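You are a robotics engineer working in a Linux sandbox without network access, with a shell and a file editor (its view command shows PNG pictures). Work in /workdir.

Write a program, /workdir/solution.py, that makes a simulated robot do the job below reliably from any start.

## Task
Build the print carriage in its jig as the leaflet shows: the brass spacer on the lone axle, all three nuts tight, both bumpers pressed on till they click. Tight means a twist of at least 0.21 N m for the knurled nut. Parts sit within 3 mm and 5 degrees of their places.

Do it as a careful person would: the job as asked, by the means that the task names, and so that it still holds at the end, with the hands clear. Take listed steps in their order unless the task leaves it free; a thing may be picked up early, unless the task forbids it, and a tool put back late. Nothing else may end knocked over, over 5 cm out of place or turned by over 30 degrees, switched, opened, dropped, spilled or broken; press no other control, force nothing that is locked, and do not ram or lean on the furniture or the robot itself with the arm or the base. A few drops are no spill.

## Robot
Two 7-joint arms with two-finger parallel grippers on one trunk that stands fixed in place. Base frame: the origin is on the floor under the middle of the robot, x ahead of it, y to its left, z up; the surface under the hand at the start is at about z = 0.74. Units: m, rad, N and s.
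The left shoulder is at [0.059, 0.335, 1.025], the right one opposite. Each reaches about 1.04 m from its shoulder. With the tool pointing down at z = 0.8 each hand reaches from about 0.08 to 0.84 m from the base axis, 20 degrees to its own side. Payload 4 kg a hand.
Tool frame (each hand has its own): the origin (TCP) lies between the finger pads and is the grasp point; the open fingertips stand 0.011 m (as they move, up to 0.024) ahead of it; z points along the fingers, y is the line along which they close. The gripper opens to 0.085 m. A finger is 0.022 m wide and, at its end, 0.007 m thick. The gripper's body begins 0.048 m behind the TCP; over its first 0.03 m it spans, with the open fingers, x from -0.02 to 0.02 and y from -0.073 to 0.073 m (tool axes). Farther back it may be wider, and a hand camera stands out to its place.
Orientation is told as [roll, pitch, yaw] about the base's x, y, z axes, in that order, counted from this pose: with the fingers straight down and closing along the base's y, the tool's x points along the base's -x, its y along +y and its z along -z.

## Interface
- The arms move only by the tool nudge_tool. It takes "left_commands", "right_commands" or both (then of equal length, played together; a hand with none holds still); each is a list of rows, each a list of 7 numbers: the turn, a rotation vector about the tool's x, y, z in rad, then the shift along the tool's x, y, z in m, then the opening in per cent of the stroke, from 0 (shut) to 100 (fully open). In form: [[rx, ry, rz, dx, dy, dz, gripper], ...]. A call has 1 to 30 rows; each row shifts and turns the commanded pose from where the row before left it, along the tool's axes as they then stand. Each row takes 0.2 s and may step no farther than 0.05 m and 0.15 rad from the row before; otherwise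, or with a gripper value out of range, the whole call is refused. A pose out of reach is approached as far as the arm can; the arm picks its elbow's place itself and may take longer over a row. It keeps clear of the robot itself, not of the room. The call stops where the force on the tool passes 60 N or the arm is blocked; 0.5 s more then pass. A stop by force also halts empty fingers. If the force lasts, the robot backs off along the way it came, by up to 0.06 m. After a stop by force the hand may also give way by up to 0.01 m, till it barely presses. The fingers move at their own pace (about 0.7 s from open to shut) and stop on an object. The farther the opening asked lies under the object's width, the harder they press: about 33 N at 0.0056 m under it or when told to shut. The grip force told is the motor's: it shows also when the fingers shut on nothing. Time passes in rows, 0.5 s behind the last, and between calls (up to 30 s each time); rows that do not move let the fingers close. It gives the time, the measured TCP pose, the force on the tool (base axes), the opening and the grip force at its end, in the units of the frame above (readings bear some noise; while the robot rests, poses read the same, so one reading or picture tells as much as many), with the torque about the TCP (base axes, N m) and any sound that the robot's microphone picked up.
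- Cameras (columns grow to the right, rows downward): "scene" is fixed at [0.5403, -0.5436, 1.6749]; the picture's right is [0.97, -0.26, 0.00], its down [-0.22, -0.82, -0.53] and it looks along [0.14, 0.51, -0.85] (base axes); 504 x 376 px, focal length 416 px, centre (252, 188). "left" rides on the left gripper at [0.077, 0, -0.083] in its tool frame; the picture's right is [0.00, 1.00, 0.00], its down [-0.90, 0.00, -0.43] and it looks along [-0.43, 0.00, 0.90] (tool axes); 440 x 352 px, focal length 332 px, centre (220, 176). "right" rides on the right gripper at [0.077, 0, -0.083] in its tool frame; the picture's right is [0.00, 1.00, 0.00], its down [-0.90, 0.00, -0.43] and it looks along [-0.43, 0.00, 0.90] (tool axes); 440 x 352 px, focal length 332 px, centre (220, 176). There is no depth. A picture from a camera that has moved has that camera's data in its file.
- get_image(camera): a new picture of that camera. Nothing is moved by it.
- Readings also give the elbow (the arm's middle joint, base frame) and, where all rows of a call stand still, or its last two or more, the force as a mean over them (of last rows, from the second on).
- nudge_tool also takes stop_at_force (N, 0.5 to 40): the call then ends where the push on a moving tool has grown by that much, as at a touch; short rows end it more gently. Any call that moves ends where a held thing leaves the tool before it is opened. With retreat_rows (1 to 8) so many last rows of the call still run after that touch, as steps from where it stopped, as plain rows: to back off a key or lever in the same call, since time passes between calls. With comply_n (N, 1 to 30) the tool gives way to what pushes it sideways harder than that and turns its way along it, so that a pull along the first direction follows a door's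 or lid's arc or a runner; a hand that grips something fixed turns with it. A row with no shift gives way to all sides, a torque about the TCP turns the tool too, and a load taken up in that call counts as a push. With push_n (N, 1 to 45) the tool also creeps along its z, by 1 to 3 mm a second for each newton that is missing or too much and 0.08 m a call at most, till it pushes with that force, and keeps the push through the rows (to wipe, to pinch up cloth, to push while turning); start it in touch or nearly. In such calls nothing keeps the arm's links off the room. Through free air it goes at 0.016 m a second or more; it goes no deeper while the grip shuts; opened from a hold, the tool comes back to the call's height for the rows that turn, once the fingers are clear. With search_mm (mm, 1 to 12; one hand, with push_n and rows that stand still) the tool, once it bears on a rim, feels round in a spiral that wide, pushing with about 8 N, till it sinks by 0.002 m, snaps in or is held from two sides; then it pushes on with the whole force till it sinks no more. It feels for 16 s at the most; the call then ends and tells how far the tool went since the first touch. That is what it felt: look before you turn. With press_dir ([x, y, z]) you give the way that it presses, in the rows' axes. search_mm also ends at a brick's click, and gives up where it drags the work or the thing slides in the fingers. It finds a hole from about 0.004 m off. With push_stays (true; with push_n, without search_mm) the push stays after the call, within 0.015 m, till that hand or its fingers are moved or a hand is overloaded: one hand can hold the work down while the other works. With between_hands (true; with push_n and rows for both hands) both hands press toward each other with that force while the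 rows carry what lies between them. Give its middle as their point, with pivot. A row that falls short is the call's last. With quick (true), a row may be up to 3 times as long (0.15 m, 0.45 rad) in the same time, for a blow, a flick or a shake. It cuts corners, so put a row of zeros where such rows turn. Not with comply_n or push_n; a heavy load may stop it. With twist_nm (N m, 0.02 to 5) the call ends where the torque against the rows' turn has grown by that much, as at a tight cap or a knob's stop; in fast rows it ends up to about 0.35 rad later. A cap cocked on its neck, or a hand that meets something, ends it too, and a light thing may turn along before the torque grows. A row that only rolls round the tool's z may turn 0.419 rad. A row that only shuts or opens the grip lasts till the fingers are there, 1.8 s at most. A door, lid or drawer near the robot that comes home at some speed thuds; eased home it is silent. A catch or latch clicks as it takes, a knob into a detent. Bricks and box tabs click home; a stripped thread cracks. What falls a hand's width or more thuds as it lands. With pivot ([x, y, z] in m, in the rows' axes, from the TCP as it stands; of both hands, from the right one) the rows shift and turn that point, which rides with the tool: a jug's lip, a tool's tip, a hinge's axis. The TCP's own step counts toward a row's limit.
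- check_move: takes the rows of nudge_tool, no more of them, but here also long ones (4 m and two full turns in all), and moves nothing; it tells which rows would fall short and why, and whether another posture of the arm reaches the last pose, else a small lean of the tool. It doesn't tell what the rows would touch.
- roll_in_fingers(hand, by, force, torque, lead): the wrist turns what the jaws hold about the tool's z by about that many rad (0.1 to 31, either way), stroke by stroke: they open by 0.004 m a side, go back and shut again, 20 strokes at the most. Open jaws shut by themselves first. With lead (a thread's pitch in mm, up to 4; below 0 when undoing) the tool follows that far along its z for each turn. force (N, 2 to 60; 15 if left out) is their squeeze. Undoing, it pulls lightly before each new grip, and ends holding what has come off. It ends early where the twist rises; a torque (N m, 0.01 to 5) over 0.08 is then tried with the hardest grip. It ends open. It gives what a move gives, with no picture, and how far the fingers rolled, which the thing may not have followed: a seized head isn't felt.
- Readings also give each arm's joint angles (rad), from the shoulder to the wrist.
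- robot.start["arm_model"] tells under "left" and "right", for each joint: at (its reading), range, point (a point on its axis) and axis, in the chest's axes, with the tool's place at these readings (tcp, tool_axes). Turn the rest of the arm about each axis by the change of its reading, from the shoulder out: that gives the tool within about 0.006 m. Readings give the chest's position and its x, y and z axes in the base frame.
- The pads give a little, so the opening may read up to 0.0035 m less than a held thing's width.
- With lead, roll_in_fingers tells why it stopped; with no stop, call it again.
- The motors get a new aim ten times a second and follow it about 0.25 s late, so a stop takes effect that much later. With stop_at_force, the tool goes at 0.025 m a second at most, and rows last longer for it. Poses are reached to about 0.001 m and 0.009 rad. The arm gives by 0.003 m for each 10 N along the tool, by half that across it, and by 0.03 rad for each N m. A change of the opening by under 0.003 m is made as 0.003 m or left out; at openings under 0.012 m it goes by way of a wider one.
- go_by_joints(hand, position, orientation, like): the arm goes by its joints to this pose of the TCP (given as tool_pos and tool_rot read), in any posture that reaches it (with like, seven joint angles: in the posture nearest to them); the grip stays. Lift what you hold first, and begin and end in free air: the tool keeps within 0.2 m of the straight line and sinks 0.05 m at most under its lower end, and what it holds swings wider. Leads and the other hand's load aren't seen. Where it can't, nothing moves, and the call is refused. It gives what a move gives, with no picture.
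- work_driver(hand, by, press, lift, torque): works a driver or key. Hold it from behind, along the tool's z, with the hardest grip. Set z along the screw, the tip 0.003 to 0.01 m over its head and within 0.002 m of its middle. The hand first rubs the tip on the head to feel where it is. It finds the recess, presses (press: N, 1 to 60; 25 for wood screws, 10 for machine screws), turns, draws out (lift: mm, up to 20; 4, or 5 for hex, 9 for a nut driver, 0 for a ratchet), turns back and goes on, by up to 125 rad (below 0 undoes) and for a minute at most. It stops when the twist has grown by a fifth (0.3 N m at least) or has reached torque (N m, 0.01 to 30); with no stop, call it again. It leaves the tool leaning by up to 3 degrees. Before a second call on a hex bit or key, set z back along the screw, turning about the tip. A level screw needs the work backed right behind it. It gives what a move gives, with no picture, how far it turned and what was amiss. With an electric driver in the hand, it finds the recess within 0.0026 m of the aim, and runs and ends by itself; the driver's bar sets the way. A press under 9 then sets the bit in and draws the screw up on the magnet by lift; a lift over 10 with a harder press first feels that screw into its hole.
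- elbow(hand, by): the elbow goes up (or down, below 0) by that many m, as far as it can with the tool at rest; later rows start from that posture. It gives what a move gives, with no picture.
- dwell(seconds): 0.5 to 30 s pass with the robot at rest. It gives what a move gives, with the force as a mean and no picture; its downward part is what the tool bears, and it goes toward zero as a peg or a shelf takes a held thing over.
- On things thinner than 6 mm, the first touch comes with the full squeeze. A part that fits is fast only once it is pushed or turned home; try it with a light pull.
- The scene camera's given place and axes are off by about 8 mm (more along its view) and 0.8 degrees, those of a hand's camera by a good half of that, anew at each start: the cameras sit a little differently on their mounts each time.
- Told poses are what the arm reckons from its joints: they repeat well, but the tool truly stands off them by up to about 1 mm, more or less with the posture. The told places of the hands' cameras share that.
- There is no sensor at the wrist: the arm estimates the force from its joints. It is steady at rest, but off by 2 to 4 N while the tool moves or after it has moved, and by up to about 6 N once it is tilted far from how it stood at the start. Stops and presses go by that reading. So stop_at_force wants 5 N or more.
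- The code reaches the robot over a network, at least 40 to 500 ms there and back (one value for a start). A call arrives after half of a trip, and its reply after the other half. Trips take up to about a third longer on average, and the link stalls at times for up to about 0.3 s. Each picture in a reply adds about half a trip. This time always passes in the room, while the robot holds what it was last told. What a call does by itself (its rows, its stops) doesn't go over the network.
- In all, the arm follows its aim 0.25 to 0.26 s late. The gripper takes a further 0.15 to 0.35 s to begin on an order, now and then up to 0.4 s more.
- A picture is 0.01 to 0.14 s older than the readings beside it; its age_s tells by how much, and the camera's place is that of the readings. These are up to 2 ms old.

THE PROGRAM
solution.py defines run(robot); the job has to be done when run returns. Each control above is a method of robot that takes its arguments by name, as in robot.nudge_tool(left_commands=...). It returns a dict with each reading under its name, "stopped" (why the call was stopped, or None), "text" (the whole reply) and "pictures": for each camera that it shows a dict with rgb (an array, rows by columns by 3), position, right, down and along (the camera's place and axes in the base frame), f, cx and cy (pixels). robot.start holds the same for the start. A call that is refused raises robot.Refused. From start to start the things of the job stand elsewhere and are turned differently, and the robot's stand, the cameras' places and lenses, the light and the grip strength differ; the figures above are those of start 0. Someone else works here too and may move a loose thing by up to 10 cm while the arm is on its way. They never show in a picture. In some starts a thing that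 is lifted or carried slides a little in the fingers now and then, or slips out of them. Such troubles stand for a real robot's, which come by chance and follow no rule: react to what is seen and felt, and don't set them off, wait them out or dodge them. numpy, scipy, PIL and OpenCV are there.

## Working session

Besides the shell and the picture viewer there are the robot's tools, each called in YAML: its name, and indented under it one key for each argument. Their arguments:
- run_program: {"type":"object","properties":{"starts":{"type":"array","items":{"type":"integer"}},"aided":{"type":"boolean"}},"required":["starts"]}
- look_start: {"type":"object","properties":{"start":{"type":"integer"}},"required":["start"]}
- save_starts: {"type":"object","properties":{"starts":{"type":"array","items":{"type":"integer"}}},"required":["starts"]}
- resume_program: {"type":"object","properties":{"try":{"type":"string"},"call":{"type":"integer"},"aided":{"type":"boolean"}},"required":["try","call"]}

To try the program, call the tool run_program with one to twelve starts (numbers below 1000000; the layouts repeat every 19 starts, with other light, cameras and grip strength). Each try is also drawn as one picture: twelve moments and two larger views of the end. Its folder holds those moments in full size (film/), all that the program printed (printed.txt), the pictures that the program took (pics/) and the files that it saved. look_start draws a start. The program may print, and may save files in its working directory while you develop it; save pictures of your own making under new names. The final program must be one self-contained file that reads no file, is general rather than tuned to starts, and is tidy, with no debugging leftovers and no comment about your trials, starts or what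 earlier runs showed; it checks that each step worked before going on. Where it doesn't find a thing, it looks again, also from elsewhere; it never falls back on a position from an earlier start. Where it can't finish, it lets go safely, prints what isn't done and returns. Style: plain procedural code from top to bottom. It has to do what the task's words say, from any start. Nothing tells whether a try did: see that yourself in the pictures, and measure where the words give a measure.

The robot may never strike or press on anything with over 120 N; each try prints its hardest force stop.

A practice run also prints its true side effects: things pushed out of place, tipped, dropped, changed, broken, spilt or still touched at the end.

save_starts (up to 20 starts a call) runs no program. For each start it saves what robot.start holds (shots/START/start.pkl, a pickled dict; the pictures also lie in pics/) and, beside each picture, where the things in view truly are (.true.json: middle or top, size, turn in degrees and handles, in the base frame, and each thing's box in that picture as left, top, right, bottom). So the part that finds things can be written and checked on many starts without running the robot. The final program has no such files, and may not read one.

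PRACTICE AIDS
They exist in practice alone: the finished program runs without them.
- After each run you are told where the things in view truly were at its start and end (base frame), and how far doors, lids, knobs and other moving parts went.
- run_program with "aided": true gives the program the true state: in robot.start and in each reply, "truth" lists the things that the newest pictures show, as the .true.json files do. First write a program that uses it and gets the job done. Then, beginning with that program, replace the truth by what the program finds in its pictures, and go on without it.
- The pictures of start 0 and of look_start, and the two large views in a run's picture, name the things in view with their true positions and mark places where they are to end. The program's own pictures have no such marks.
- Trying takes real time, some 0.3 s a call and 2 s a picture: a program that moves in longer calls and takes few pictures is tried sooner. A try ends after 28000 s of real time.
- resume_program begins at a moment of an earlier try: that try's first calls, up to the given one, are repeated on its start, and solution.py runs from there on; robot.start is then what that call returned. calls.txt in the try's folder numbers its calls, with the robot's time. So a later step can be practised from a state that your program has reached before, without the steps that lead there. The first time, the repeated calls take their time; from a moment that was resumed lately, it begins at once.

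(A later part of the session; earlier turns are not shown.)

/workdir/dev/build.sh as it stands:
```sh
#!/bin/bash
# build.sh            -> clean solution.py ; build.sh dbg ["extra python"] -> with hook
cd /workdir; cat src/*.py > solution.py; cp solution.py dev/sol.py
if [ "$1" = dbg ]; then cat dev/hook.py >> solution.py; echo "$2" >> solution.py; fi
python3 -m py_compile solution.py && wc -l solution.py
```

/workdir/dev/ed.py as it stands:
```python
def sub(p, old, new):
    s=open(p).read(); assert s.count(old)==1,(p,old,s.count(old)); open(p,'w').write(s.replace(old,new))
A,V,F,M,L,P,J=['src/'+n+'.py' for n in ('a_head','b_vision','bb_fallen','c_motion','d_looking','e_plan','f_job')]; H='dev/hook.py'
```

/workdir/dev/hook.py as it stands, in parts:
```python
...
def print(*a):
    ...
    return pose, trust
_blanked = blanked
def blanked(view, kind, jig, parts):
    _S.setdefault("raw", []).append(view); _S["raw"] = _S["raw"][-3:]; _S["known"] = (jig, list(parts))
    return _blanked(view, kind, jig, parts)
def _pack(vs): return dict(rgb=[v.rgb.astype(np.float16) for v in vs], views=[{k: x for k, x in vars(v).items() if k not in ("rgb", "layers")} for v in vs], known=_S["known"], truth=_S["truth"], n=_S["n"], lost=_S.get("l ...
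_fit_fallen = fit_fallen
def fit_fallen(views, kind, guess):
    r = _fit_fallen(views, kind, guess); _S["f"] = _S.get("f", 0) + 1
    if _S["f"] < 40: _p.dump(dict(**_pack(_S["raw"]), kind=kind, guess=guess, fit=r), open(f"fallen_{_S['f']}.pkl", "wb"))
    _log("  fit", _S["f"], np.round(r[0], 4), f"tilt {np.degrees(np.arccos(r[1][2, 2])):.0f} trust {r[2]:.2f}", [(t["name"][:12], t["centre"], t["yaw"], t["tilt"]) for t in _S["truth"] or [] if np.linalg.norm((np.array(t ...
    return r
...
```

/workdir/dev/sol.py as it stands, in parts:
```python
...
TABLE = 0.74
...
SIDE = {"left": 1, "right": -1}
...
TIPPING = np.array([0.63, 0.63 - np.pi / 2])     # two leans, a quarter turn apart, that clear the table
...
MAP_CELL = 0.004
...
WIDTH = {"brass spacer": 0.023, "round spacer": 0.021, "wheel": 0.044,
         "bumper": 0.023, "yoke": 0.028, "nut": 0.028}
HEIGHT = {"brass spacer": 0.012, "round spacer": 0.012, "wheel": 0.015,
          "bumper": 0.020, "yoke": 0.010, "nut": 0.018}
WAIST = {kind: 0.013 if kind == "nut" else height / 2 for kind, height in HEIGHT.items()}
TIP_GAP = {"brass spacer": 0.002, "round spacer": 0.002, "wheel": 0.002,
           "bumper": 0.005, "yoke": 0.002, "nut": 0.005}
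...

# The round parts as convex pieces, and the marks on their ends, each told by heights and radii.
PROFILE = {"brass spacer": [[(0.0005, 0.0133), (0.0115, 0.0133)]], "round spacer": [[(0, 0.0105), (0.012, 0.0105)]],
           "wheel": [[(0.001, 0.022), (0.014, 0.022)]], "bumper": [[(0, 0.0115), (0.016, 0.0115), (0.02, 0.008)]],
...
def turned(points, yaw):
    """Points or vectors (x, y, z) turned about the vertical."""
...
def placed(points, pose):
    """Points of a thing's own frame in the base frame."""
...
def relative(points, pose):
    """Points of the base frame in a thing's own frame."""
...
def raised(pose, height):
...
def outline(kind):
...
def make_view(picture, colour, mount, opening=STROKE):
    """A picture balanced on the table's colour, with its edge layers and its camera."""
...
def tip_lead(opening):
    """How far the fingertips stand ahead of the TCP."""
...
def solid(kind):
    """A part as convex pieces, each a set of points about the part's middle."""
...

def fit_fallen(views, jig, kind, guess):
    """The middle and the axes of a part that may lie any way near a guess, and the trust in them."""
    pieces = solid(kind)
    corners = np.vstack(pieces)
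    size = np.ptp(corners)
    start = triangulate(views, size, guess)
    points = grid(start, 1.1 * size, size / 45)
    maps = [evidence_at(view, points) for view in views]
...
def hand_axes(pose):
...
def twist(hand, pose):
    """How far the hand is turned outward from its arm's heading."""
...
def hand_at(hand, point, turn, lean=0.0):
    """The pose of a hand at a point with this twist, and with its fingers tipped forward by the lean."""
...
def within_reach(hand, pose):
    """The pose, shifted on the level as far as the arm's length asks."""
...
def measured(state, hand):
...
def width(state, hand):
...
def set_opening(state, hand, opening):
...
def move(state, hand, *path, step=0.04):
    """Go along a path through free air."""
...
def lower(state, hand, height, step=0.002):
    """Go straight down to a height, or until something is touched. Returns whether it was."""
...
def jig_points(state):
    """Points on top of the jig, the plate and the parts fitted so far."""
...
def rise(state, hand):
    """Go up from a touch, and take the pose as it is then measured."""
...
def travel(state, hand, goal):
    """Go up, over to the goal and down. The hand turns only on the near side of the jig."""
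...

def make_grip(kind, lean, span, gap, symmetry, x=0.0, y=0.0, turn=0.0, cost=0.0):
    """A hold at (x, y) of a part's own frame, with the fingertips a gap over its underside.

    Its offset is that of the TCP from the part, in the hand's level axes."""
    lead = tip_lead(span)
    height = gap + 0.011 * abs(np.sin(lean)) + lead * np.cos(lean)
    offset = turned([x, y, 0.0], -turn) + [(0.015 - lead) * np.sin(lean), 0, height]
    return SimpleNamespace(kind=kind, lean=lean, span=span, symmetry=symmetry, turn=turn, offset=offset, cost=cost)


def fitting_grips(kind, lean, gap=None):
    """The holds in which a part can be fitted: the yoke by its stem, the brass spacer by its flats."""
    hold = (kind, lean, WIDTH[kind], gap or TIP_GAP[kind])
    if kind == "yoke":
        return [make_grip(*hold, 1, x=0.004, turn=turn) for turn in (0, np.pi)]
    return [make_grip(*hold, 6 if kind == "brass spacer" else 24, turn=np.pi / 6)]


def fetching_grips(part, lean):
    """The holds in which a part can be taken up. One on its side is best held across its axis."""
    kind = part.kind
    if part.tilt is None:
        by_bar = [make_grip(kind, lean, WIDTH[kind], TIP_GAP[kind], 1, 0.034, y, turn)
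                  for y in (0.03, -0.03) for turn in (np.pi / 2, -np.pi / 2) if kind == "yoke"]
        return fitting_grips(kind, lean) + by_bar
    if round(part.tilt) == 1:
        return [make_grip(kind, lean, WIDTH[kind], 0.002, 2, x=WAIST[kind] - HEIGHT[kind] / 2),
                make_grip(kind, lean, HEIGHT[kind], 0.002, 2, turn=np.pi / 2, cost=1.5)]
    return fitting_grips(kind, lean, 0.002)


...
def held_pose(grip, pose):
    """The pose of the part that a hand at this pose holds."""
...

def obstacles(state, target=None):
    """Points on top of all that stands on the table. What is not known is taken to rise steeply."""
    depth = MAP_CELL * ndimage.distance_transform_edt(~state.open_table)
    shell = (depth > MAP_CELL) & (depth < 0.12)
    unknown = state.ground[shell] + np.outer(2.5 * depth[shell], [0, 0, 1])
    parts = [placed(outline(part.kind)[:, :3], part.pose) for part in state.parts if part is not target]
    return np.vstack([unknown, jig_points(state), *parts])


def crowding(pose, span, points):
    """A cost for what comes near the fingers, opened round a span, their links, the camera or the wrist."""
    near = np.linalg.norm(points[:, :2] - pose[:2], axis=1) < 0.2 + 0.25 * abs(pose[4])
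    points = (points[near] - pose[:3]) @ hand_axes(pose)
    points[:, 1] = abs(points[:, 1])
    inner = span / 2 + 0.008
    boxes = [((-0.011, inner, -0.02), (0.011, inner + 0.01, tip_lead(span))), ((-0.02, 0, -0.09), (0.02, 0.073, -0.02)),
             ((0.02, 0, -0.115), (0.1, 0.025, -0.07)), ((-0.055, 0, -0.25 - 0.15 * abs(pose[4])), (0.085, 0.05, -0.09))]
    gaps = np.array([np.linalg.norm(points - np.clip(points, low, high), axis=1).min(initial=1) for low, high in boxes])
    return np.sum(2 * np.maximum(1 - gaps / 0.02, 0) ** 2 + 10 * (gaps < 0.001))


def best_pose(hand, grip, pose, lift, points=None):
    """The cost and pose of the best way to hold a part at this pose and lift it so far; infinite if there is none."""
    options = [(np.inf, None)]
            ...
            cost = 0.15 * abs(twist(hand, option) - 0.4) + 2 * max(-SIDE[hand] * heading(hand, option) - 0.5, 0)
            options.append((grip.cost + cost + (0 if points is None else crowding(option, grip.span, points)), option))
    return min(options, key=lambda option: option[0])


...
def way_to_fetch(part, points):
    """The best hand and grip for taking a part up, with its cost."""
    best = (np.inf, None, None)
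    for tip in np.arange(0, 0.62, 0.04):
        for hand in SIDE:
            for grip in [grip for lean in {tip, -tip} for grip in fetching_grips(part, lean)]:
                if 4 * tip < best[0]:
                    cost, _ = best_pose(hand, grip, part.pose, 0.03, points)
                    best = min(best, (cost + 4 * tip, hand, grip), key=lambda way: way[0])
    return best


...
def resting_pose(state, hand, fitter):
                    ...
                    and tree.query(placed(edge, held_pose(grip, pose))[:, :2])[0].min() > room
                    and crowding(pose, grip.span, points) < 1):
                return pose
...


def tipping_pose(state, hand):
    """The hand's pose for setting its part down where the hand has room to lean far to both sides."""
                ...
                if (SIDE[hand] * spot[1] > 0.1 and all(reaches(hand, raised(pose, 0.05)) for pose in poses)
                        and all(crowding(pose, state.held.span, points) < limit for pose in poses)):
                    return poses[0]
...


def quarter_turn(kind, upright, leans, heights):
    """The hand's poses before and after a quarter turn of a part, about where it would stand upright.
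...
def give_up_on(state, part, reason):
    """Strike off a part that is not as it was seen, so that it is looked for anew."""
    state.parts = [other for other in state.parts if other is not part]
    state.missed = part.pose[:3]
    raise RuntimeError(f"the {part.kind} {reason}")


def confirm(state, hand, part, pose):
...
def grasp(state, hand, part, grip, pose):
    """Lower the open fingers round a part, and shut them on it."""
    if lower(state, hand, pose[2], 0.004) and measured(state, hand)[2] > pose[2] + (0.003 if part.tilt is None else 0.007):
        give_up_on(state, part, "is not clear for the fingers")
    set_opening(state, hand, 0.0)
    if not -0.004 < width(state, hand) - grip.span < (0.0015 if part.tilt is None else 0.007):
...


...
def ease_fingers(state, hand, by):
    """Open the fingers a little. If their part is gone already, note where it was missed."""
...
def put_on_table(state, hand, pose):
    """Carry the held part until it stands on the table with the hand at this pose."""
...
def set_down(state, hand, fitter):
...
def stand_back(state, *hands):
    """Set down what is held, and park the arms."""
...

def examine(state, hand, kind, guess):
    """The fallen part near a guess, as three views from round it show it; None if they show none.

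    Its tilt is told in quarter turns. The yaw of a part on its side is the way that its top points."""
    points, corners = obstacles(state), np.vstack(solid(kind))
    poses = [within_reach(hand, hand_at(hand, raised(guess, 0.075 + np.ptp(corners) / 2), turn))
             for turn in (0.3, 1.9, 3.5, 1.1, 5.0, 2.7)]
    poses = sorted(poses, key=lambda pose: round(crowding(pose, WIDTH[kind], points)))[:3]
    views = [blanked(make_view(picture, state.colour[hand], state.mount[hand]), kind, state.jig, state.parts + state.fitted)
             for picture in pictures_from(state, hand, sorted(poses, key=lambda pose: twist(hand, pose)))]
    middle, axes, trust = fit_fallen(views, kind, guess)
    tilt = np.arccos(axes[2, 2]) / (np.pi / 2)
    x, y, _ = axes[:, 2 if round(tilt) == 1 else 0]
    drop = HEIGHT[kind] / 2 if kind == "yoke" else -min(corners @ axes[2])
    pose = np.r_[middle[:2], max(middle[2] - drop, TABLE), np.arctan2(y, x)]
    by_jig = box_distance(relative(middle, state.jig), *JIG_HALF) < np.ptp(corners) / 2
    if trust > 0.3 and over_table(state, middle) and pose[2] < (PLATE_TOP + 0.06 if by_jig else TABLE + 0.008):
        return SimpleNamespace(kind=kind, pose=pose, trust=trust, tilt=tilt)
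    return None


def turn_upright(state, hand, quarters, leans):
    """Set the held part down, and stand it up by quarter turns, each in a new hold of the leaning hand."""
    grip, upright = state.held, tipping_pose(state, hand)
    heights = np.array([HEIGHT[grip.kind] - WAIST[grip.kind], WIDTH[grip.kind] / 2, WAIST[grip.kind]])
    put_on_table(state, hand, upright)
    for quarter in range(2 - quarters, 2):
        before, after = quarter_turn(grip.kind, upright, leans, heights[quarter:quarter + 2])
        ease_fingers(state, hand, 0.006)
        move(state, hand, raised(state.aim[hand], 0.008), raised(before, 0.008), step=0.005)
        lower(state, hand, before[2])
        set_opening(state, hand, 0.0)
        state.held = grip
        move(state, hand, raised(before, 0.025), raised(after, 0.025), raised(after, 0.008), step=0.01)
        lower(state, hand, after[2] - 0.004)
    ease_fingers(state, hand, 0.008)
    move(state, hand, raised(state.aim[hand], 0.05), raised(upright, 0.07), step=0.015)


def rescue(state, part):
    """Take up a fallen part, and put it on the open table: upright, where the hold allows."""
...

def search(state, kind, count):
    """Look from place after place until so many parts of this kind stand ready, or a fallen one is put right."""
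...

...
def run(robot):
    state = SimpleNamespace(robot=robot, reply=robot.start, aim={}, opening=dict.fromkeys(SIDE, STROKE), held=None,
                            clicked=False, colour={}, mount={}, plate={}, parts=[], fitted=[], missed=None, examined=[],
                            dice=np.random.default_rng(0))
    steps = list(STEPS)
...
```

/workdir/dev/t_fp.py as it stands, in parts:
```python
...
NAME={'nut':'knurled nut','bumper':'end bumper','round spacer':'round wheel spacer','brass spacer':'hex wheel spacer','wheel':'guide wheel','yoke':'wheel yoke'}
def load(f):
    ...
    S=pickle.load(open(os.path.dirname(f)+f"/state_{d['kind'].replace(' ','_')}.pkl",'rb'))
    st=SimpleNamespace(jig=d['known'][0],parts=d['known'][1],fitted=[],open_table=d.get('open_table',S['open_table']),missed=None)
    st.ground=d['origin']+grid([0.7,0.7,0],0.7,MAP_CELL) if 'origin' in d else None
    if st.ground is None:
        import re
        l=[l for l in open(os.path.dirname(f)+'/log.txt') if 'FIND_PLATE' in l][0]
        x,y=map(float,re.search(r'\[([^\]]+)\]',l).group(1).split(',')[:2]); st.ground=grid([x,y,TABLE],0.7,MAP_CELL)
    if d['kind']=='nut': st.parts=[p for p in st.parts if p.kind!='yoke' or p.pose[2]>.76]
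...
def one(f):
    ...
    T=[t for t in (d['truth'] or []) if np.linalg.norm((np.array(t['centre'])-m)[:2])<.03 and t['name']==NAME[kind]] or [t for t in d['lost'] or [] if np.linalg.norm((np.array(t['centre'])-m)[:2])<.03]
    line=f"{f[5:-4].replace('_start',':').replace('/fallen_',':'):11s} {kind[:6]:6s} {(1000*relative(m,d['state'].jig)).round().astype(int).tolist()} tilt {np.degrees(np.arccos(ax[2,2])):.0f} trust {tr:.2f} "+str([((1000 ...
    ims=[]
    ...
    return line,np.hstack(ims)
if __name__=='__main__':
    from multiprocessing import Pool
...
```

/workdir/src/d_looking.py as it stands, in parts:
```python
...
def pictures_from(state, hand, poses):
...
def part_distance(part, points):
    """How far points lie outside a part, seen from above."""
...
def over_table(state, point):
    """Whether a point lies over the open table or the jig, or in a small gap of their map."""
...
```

```bash
cd /workdir; cp -r src src_v3
cat > /tmp/e1.py <<'E'
import sys; sys.path.insert(0,'dev')
from ed import *
# ---- planning
sub(P,'''def make_grip(kind, lean, span, gap, symmetry, x=0.0, y=0.0, turn=0.0, cost=0.0):
    """A hold at (x, y) of a part's own frame, with the fingertips a gap over its underside.

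    Its offset is that of the TCP from the part, in the hand's level axes."""
    lead = tip_lead(span)
    height = gap + 0.011 * abs(np.sin(lean)) + lead * np.cos(lean)
    offset = turned([x, y, 0.0], -turn) + [(0.015 - lead) * np.sin(lean), 0, height]
    return SimpleNamespace(kind=kind, lean=lean, span=span, symmetry=symmetry, turn=turn, offset=offset, cost=cost)


def fitting_grips(kind, lean, gap=None):
    """The holds in which a part can be fitted: the yoke by its stem, the brass spacer by its flats."""
    hold = (kind, lean, WIDTH[kind], gap or TIP_GAP[kind])
    if kind == "yoke":
        return [make_grip(*hold, 1, x=0.004, turn=turn) for turn in (0, np.pi)]
    return [make_grip(*hold, 6 if kind == "brass spacer" else 24, turn=np.pi / 6)]


def fetching_grips(part, lean):
    """The holds in which a part can be taken up. One on its side is best held across its axis."""
    kind = part.kind
    if part.tilt is None:
        by_bar = [make_grip(kind, lean, WIDTH[kind], TIP_GAP[kind], 1, 0.034, y, turn)
                  for y in (0.03, -0.03) for turn in (np.pi / 2, -np.pi / 2) if kind == "yoke"]
        return fitting_grips(kind, lean) + by_bar
    if round(part.tilt) == 1:
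        return [make_grip(kind, lean, WIDTH[kind], 0.002, 2, x=WAIST[kind] - HEIGHT[kind] / 2),
                make_grip(kind, lean, HEIGHT[kind], 0.002, 2, turn=np.pi / 2, cost=1.5)]
    return fitting_grips(kind, lean, 0.002)
''','''def make_grip(kind, lean, tips, turn, symmetry=1, span=None, slack=0.008, cost=0.0):
    """A hold with the fingertips round a point of a part's own frame, and opened by a slack before they shut.

    Its offset is that of the TCP from the part, in the hand's level axes."""
    span = span or WIDTH[kind]
    lead = tip_lead(span)
    offset = turned(tips, -turn) + [(0.015 - lead) * np.sin(lean), 0, 0.011 * abs(np.sin(lean)) + lead * np.cos(lean)]
    return SimpleNamespace(kind=kind, lean=lean, offset=offset, turn=turn, symmetry=symmetry,
                           span=span, slack=slack, cost=cost)


def fitting_grips(kind, lean):
    """The holds in which a part can be fitted: the yoke by its stem, the brass spacer by its flats."""
    if kind == "yoke":
        return [make_grip(kind, lean, [0.004, 0, TIP_GAP[kind]], turn) for turn in (0, np.pi)]
    return [make_grip(kind, lean, [0, 0, TIP_GAP[kind]], np.pi / 6, 6 if kind == "brass spacer" else 24)]


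def fallen_grips(part, lean):
    """The holds for a fallen part. The less sure ones cost more: off its middle, shallow, or with little slack."""
    kind, aslant = part.kind, np.sin(part.tilt)
    for slack, cost in ((0.008, 0.0), (0.004, 1.0)):
        if kind == "yoke":
            for x, y, turn in YOKE_HOLDS:
                tips = relative(part.waist + part.axes @ [x, y, 0], part.pose) - [0, 0, 0.003]
                for way in (turn, turn + np.pi):
                    yield make_grip(kind, lean, tips, way, slack=slack, cost=cost + 20 * np.hypot(x - 0.018, y))
            continue
        holds = [(0.0, 2, WIDTH[kind], cost) if aslant > 0.25 else
                 (np.pi / 6, 6 if kind == "brass spacer" else 24, WIDTH[kind], cost)]
        holds += [(np.pi / 2, 2, HEIGHT[kind], cost + 1.5)] * int(aslant > 0.95)
        waist = part.waist[2] - part.pose[2]
        for (turn, symmetry, span, cost), shift, depth in product(holds, (0, 0.004, -0.004, 0.007, -0.007), (0.009, 0.004)):
            tips = turned([shift, 0, max(waist - depth, 0.002)], turn)
            yield make_grip(kind, lean, tips, turn, symmetry, span, slack, cost + 200 * (abs(shift) + 0.009 - depth))


def fetching_grips(part, lean):
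    """The holds in which a part can be taken up."""
    if part.tilt is not None:
        return fallen_grips(part, lean)
    by_bar = [make_grip("yoke", lean, [0.034, y, TIP_GAP["yoke"]], turn)
              for y in (0.03, -0.03) for turn in (np.pi / 2, -np.pi / 2) if part.kind == "yoke"]
    return fitting_grips(part.kind, lean) + by_bar
''')
sub(P,'''def obstacles(state, target=None):
    """Points on top of all that stands on the table. What is not known is taken to rise steeply."""
    depth = MAP_CELL * ndimage.distance_transform_edt(~state.open_table)
    shell = (depth > MAP_CELL) & (depth < 0.12)
    unknown = state.ground[shell] + np.outer(2.5 * depth[shell], [0, 0, 1])
    parts = [placed(outline(part.kind)[:, :3], part.pose) for part in state.parts if part is not target]
    return np.vstack([unknown, jig_points(state), *parts])


def crowding(pose, span, points):
    """A cost for what comes near the fingers, opened round a span, their links, the camera or the wrist."""
    near = np.linalg.norm(points[:, :2] - pose[:2], axis=1) < 0.2 + 0.25 * abs(pose[4])
    points = (points[near] - pose[:3]) @ hand_axes(pose)
    points[:, 1] = abs(points[:, 1])
    inner = span / 2 + 0.008
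    boxes = [((-0.011, inner, -0.02), (0.011, inner + 0.01, tip_lead(span))), ((-0.02, 0, -0.09), (0.02, 0.073, -0.02)),
             ((0.02, 0, -0.115), (0.1, 0.025, -0.07)), ((-0.055, 0, -0.25 - 0.15 * abs(pose[4])), (0.085, 0.05, -0.09))]
    gaps = np.array([np.linalg.norm(points - np.clip(points, low, high), axis=1).min(initial=1) for low, high in boxes])
    return np.sum(2 * np.maximum(1 - gaps / 0.02, 0) ** 2 + 10 * (gaps < 0.001))
''','''def known_points(state, target=None):
    """Points on top of the jig and of all parts but the target."""
    parts = [placed(outline(part.kind)[:, :3], part.pose) for part in state.parts if part is not target]
    return np.vstack([jig_points(state), *parts])


def obstacles(state, target=None):
    """Points on top of all that is in the way. What is not known is taken to rise steeply."""
    depth = MAP_CELL * ndimage.distance_transform_edt(~state.open_table)
    shell = (depth > MAP_CELL) & (depth < 0.12)
    unknown = state.ground[shell] + np.outer(2.5 * depth[shell], [0, 0, 1])
    return np.vstack([unknown, known_points(state, target), *state.bumps])


def crowding(pose, grip, points):
    """A cost for what comes near the opened fingers, their links, the camera or the wrist."""
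    lead, lean = tip_lead(grip.span), abs(pose[4])
    lowest = pose[2] - lead * np.cos(lean) - 0.011 * np.sin(lean)
    near = (np.linalg.norm(points[:, :2] - pose[:2], axis=1) < 0.2 + 0.25 * lean) & (points[:, 2] > lowest - 0.001)
    points = (points[near] - pose[:3]) @ hand_axes(pose)
    points[:, 1] = abs(points[:, 1])
    boxes = [((-0.011, grip.span / 2, -0.02), (0.011, grip.span / 2 + grip.slack + 0.01, lead)),
             ((-0.02, 0, -0.09), (0.02, 0.073, -0.02)), ((0.02, 0, -0.115), (0.1, 0.025, -0.07)),
             ((-0.055, 0, -0.25 - 0.15 * lean), (0.085, 0.05, -0.09))]
    gaps = np.array([np.linalg.norm(points - np.clip(points, low, high), axis=1).min(initial=1) for low, high in boxes])
    return np.sum(2 * np.maximum(1 - gaps / 0.02, 0) ** 2 + 10 * np.maximum(1 - gaps / 0.004, 0))
''')
sub(P,"crowding(option, grip.span, points)","crowding(option, grip, points)")
sub(P,"and crowding(pose, grip.span, points) < 1)","and crowding(pose, grip, points) < 1)")
sub(P,"crowding(pose, state.held.span, points)","crowding(pose, state.held, points)")
sub(P,'''    for tip in np.arange(0, 0.62, 0.04):
        for hand in SIDE:
            for grip in [grip for lean in {tip, -tip} for grip in fetching_grips(part, lean)]:
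                if 4 * tip < best[0]:
                    cost, _ = best_pose(hand, grip, part.pose, 0.03, points)
                    best = min(best, (cost + 4 * tip, hand, grip), key=lambda way: way[0])
    return best
''','''    for lean in sorted(np.arange(-15, 16, 1 if part.tilt is None else 5) * 0.04, key=abs):
        for hand, grip in product(SIDE, fetching_grips(part, lean)):
            if grip.cost + 4 * abs(lean) < best[0]:
                cost, _ = best_pose(hand, grip, part.pose, 0.03, points)
                best = min(best, (cost + 4 * abs(lean), hand, grip), key=lambda way: way[0])
    return best
''')
sub(A,"import re\nfrom types","import re\nfrom itertools import product\nfrom types")
sub(A,'''
# The round parts as convex''','''YOKE_HOLDS = [*[(x, 0.0, 0.0) for x in (0.004, -0.018, -0.04)],
              *[(0.034, y, np.pi / 2) for y in (-0.062, -0.046, -0.03, 0.03, 0.046, 0.062)]]     # x, y and turn

# The round parts as convex''')
# ---- job
sub(J,'''    if lower(state, hand, pose[2], 0.004) and measured(state, hand)[2] > pose[2] + (0.003 if part.tilt is None else 0.007):
        give_up_on(state, part, "is not clear for the fingers")
''','''    if lower(state, hand, pose[2], 0.004) and measured(state, hand)[2] > pose[2] + (0.003 if part.tilt is None else 0.005):
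        tips = [(0, side * (width(state, hand) / 2 + 0.004), tip_lead(grip.span)) for side in (1, -1)]
        state.bumps.append(measured(state, hand)[:3] + tips @ hand_axes(pose).T)
        give_up_on(state, part, "is not clear for the fingers")
''')
sub(J,'''    state.parts = [other for other in state.parts if other is not part]


def pick_up''','''    state.parts = [other for other in state.parts if other is not part]
    state.bumps = []


def pick_up''')
old=open(J).read(); a=old.index("def examine("); b=old.index("def search(")
new='''def examine(state, hand, kind, guess):
    """The fallen part near a guess, as three views from round it show it; None if they show none that rests on something.

    Its pose is under its waist, and the yaw of a tilted round part is the way that its top points."""
    points, corners, grip = obstacles(state), np.vstack(solid(kind)), fitting_grips(kind, 0.0)[0]
    radius = np.ptp(corners) / 2
    poses = [within_reach(hand, hand_at(hand, raised(guess, 0.075 + radius), turn)) for turn in (0.3, 1.9, 3.5, 1.1, 5.0, 2.7)]
    poses = sorted(poses, key=lambda pose: round(crowding(pose, grip, points)))[:3]
    views = [with_evidence(state, make_view(picture, state.colour[hand], state.mount[hand]), kind)
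             for picture in pictures_from(state, hand, sorted(poses, key=lambda pose: twist(hand, pose)))]
    middle, axes, trust = fit_fallen(views, state.jig, kind, guess)
    lowest, known = middle[2] + min(corners @ axes[2]), known_points(state)
    support = known[np.linalg.norm((known - middle)[:, :2], axis=1) < radius + 0.005, 2].max(initial=TABLE)
    if trust < 0.19 or lowest > support + 0.008 or not over_table(state, middle):
        return None
    waist, tilt = middle + (WAIST[kind] - HEIGHT[kind] / 2) * axes[:, 2], np.arccos(axes[2, 2].clip(-1, 1))
    x, y, _ = axes[:, 2 if np.sin(tilt) > 0.25 and kind != "yoke" else 0]
    pose = np.r_[waist[:2], max(lowest, TABLE), np.arctan2(y, x)]
    return SimpleNamespace(kind=kind, pose=pose, trust=trust, tilt=tilt, waist=waist, axes=axes)


def turns_to_stand(part):
    """The turns, of a quarter at the most, that stand a part up which would not fall upright by itself."""
    if part.tilt > 2.7 and part.kind in ("bumper", "nut"):
        return [np.pi / 2, np.pi / 2]
    if (0.5 if part.kind == "nut" else 1.15) < part.tilt < 2.0:
        return [min(part.tilt, np.pi / 2)]
    return []


def turn_upright(state, hand, turns, leans):
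    """Set the held part down, and stand it up by these turns, each in a new hold of the leaning hand."""
    grip, upright = state.held, tipping_pose(state, hand)
    put_on_table(state, hand, upright)
    upright[:2] = held_pose(grip, upright)[:2]
    heights = np.array([HEIGHT[grip.kind] - WAIST[grip.kind], WIDTH[grip.kind] / 2, WAIST[grip.kind]])[-1 - len(turns):]
    for count, turn in enumerate(turns):
        before, after = quarter_turn(grip.kind, upright, leans * turn / (np.pi / 2), heights[count:count + 2])
        ease_fingers(state, hand, 0.006)
        move(state, hand, raised(state.aim[hand], 0.008), raised(before, 0.008), step=0.005)
        lower(state, hand, before[2])
        set_opening(state, hand, 0.0)
        state.held = grip
        move(state, hand, raised(before, 0.025), raised(after, 0.025), raised(after, 0.008), step=0.01)
        lower(state, hand, after[2] - 0.004)
    ease_fingers(state, hand, 0.008)
    move(state, hand, raised(state.aim[hand], 0.05), raised(upright, 0.07), step=0.015)


def rescue(state, part):
    """Take up a fallen part, and put it on the open table: upright, where the hold allows."""
    state.open_table |= part_distance(part, state.ground) < 0.012
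    points = obstacles(state)
    _, hand, grip = way_to_fetch(part, points)
    if hand is None:
        raise RuntimeError(f"the fallen {part.kind} is out of reach")
    stand_back(state, *[other for other in SIDE if other != hand])
    _, pose = best_pose(hand, grip, part.pose, 0.03, points)
    state.opening[hand] = grip.span + 2 * grip.slack
    travel(state, hand, raised(pose, 0.035))
    grasp(state, hand, part, grip, pose)
    rise(state, hand)
    state.examined = []
    turns = turns_to_stand(part)
    if turns and grip.lean == 0 and grip.span == WIDTH[part.kind]:
        top_ahead = len(turns) == 1 and np.cos(part.pose[3] - pose[5]) > 0
        turn_upright(state, hand, turns, TIPPING[::-1] if top_ahead else TIPPING)
    else:
        set_down(state, hand, hand)


'''
open(J,'w').write(old[:a]+new+old[b:])
sub(J,"missed=None, examined=[],\n                            dice","missed=None, examined=[],\n                            bumps=[], dice")
# ---- hook
sub(H,'''_blanked = blanked
def blanked(view, kind, jig, parts):
    _S.setdefault("raw", []).append(view); _S["raw"] = _S["raw"][-3:]; _S["known"] = (jig, list(parts))
    return _blanked(view, kind, jig, parts)
''','''_with_evidence = with_evidence
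def with_evidence(state, view, kind):
    _S.setdefault("raw", []).append(view); _S["raw"] = _S["raw"][-3:]; _S["known"] = (state.jig, list(state.parts), list(state.fitted)); _S["state"] = state
    return _with_evidence(state, view, kind)
''')
sub(H,'n=_S["n"], lost=','n=_S["n"], open_table=_S["state"].open_table.copy(), origin=_S["state"].ground[0, 0].copy(), bumps=list(_S["state"].bumps), lost=')
sub(H,'''def fit_fallen(views, kind, guess):
    r = _fit_fallen(views, kind, guess);''','''def fit_fallen(views, jig, kind, guess):
    r = _fit_fallen(views, jig, kind, guess);''')
sub(H,'np.arccos(r[1][2, 2])','np.arccos(r[1][2, 2].clip(-1, 1))')
sub('dev/t_fp.py',"parts=d['known'][1],fitted=[],","parts=d['known'][1],fitted=(d['known'][2] if len(d['known'])>2 else []),bumps=[],")
E
python3 /tmp/e1.py && dev/build.sh && grep -n "make_grip\|fitting_grips\|crowding(" src/*.py | cut -c1-150
```

```text
1468 solution.py
src/e_plan.py:5:def make_grip(kind, lean, tips, turn, symmetry=1, span=None, slack=0.008, cost=0.0):
src/e_plan.py:16:def fitting_grips(kind, lean):
src/e_plan.py:19:        return [make_grip(kind, lean, [0.004, 0, TIP_GAP[kind]], turn) for turn in (0, np.pi)]
src/e_plan.py:20:    return [make_grip(kind, lean, [0, 0, TIP_GAP[kind]], np.pi / 6, 6 if kind == "brass spacer" else 24)]
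src/e_plan.py:31:                    yield make_grip(kind, lean, tips, way, slack=slack, cost=cost + 20 * np.hypot(x - 0.018, y))
src/e_plan.py:39:            yield make_grip(kind, lean, tips, turn, symmetry, span, slack, cost + 200 * (abs(shift) + 0.009 - depth))
src/e_plan.py:46:    by_bar = [make_grip("yoke", lean, [0.034, y, TIP_GAP["yoke"]], turn)
src/e_plan.py:48:    return fitting_grips(part.kind, lean) + by_bar
src/e_plan.py:76:def crowding(pose, grip, points):
src/e_plan.py:97:            options.append((grip.cost + cost + (0 if points is None else crowding(option, grip, points)), option))
src/e_plan.py:114:            for grip in fitting_grips(kind, lean):
src/e_plan.py:175:                    and crowding(pose, grip, points) < 1):
src/e_plan.py:188:                        and all(crowding(pose, state.held, points) < limit for pose in poses)):
src/f_job.py:113:    points, corners, grip = obstacles(state), np.vstack(solid(kind)), fitting_grips(kind, 0.0)[0]
src/f_job.py:116:    poses = sorted(poses, key=lambda pose: round(crowding(pose, grip, points)))[:3]
```

```bash
cd /workdir; cat > dev/t_ex.py <<'E'
# offline examine + way_to_fetch for fallen_N.pkl
import sys,time; sys.path.insert(0,'dev')
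import sol
from sol import *
from t_fp import load, NAME
def one(f):
    d=load(f); kind=d['kind']; st=d['state']; st.colour=st.mount={'left':None}
    st.fitted=st.fitted+[p for p in st.parts if p.pose[2]>.755]; st.parts=[p for p in st.parts if p.pose[2]<=.755]
    sol.pictures_from=lambda *a: d['vs']; sol.make_view=lambda v,*a: v
    part=examine(st,'left',kind,d['guess'])
    name=f"{f[5:-4].replace('_start',':').replace('/fallen_',':'):11s} {kind[:6]:6s}"
    T=[t for t in (d['truth'] or [])+(d['lost'] or []) if np.linalg.norm((np.array(t['centre'])-d['guess'])[:2])<.03 and t['name']==NAME[kind]]
    if part is None: return name+' None '+str([(t['centre'],t['tilt']) for t in T[:1]]) if T else ''
    t0=time.time(); st.open_table|=part_distance(part,st.ground)<0.012
    pts=obstacles(st); cost,hand,g=way_to_fetch(part,pts)
    _,pose=best_pose(hand,g,part.pose,0.03,pts)
    return name+f" {(1000*relative(part.waist,st.jig)).round().astype(int).tolist()} tilt {np.degrees(part.tilt):.0f}/{[t['tilt'] for t in T[:1]]} tr {part.trust:.2f} cost {cost:.1f} crowd {crowding(pose,g,pts):.1f} {hand[0]} lean {g.lean:.1f} span {g.span} slack {g.slack} off {(1000*g.offset).round().astype(int).tolist()} [{time.time()-t0:.0f}s]"
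if __name__=='__main__':
    from multiprocessing import Pool
    with Pool(2) as P:
        for l in P.imap(one,sys.argv[1:]):
            if l: print(l,flush=True)
E
export OMP_NUM_THREADS=1; ls runs/018_*/fallen_*.pkl | wc -l; timeout 560 python3 dev/t_ex.py $(ls runs/018_start{49,50,51,52,54,56}/fallen_?.pkl 2>/dev/null)
```

```text
76
018:49:1    wheel  [-49, 52, 6] tilt 1/[180] tr 0.67 cost 0.5 crowd 0.3 l lean 0.0 span 0.044 slack 0.008 off [0, 0, 24] [0s]
018:49:2    bumper [-26, -125, -9] tilt 179/[180] tr 1.01 cost 2.8 crowd 1.6 r lean 0.0 span 0.023 slack 0.004 off [0, 0, 26] [3s]
018:49:3    bumper [-38, -79, 16] tilt 13/[17] tr 0.92 cost 1.1 crowd 0.9 l lean 0.0 span 0.023 slack 0.008 off [0, 0, 27] [0s]
018:49:4    yoke   [-91, -90, 2] tilt 30/[] tr 0.81 cost 1.0 crowd 0.0 l lean 0.0 span 0.028 slack 0.008 off [27, -28, 69] [0s]
018:49:5    nut    [4, -181, -20] tilt 180/[] tr 0.54 cost 0.1 crowd 0.0 r lean 0.0 span 0.028 slack 0.008 off [0, 0, 26] [0s]
018:49:6    nut    [-10, -189, -20] tilt 180/[180] tr 0.54 cost 0.0 crowd 0.0 r lean 0.0 span 0.028 slack 0.008 off [0, 0, 26] [0s]
018:49:7    nut    [40, -162, -20] tilt 180/[180] tr 0.57 cost 0.5 crowd 0.2 r lean 0.0 span 0.028 slack 0.008 off [0, 0, 26] [0s]
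018:50:1    brass  [-43, 38, 6] tilt 180/[0] tr 0.93 cost 1.6 crowd 1.4 l lean 0.0 span 0.023 slack 0.008 off [0, 0, 26] [0s]
018:50:5    wheel  [25, 94, 6] tilt 2/[0] tr 0.57 cost 1.0 crowd 0.7 l lean 0.0 span 0.044 slack 0.008 off [0, 0, 24] [0s]
018:50:6    wheel  [24, 94, 6] tilt 179/[0] tr 0.59 cost 0.8 crowd 0.5 l lean 0.0 span 0.044 slack 0.008 off [0, 0, 24] [0s]
018:51:1    brass  [-42, 49, 5] tilt 1/[0] tr 0.95 cost 1.9 crowd 1.0 l lean -0.2 span 0.023 slack 0.008 off [2, 0, 28] [0s]
018:51:2    round  [-7, 46, 6] tilt 0/[0] tr 0.68 cost 0.7 crowd 0.6 l lean 0.0 span 0.021 slack 0.008 off [0, 0, 26] [0s]
018:51:3    wheel  [37, -19, 6] tilt 2/[0] tr 0.76 cost 0.7 crowd 0.4 l lean 0.0 span 0.044 slack 0.008 off [0, 0, 24] [0s]
018:51:4    bumper [-38, -75, 16] tilt 21/[22] tr 0.97 cost 1.3 crowd 0.0 r lean 0.0 span 0.023 slack 0.008 off [0, 0, 33] [0s]
018:51:5    bumper [-39, -78, 16] tilt 25/[23] tr 0.96 cost 1.3 crowd 0.0 l lean 0.0 span 0.023 slack 0.008 off [0, 0, 34] [0s]
018:51:6    yoke   [16, -17, 5] tilt 1/[0] tr 0.96 cost 14.2 crowd 13.0 l lean -0.2 span 0.028 slack 0.008 off [6, 0, 29] [0s]
018:51:7    yoke   [19, -16, 17] tilt 20/[0] tr 0.90 cost 9.3 crowd 5.3 l lean 0.4 span 0.028 slack 0.004 off [-41, 0, 61] [0s]
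018:51:8    yoke   [20, -25, 5] tilt 1/[] tr 0.90 cost 11.7 crowd 10.1 l lean 0.0 span 0.028 slack 0.008 off [-62, -34, 26] [0s]
018:51:9    yoke   [19, -25, 4] tilt 0/[] tr 0.91 cost 11.8 crowd 9.2 l lean 0.0 span 0.028 slack 0.004 off [-62, -34, 26] [0s]
018:54:1    brass  [-37, 27, 6] tilt 177/[] tr 0.88 cost 6.2 crowd 3.9 l lean -0.2 span 0.023 slack 0.008 off [9, 0, 28] [2s]
018:54:2    brass  [-37, 27, 6] tilt 5/[] tr 0.88 cost 6.2 crowd 3.9 l lean -0.2 span 0.023 slack 0.008 off [9, 0, 28] [2s]
018:56:1    brass  [-41, 24, 6] tilt 2/[0] tr 0.95 cost 3.1 crowd 1.4 l lean 0.0 span 0.023 slack 0.008 off [7, 0, 26] [1s]
018:56:2    round  [29, 112, -13] tilt 1/[0] tr 0.49 cost 8.5 crowd 5.9 l lean 0.0 span 0.021 slack 0.004 off [7, 0, 26] [6s]
018:56:3    round  [29, 112, -13] tilt 178/[0] tr 0.52 cost 8.6 crowd 5.9 l lean 0.0 span 0.021 slack 0.004 off [7, 0, 26] [6s]
```

```bash
cd /workdir; dev/build.sh dbg ""
```

```text
1545 solution.py
```

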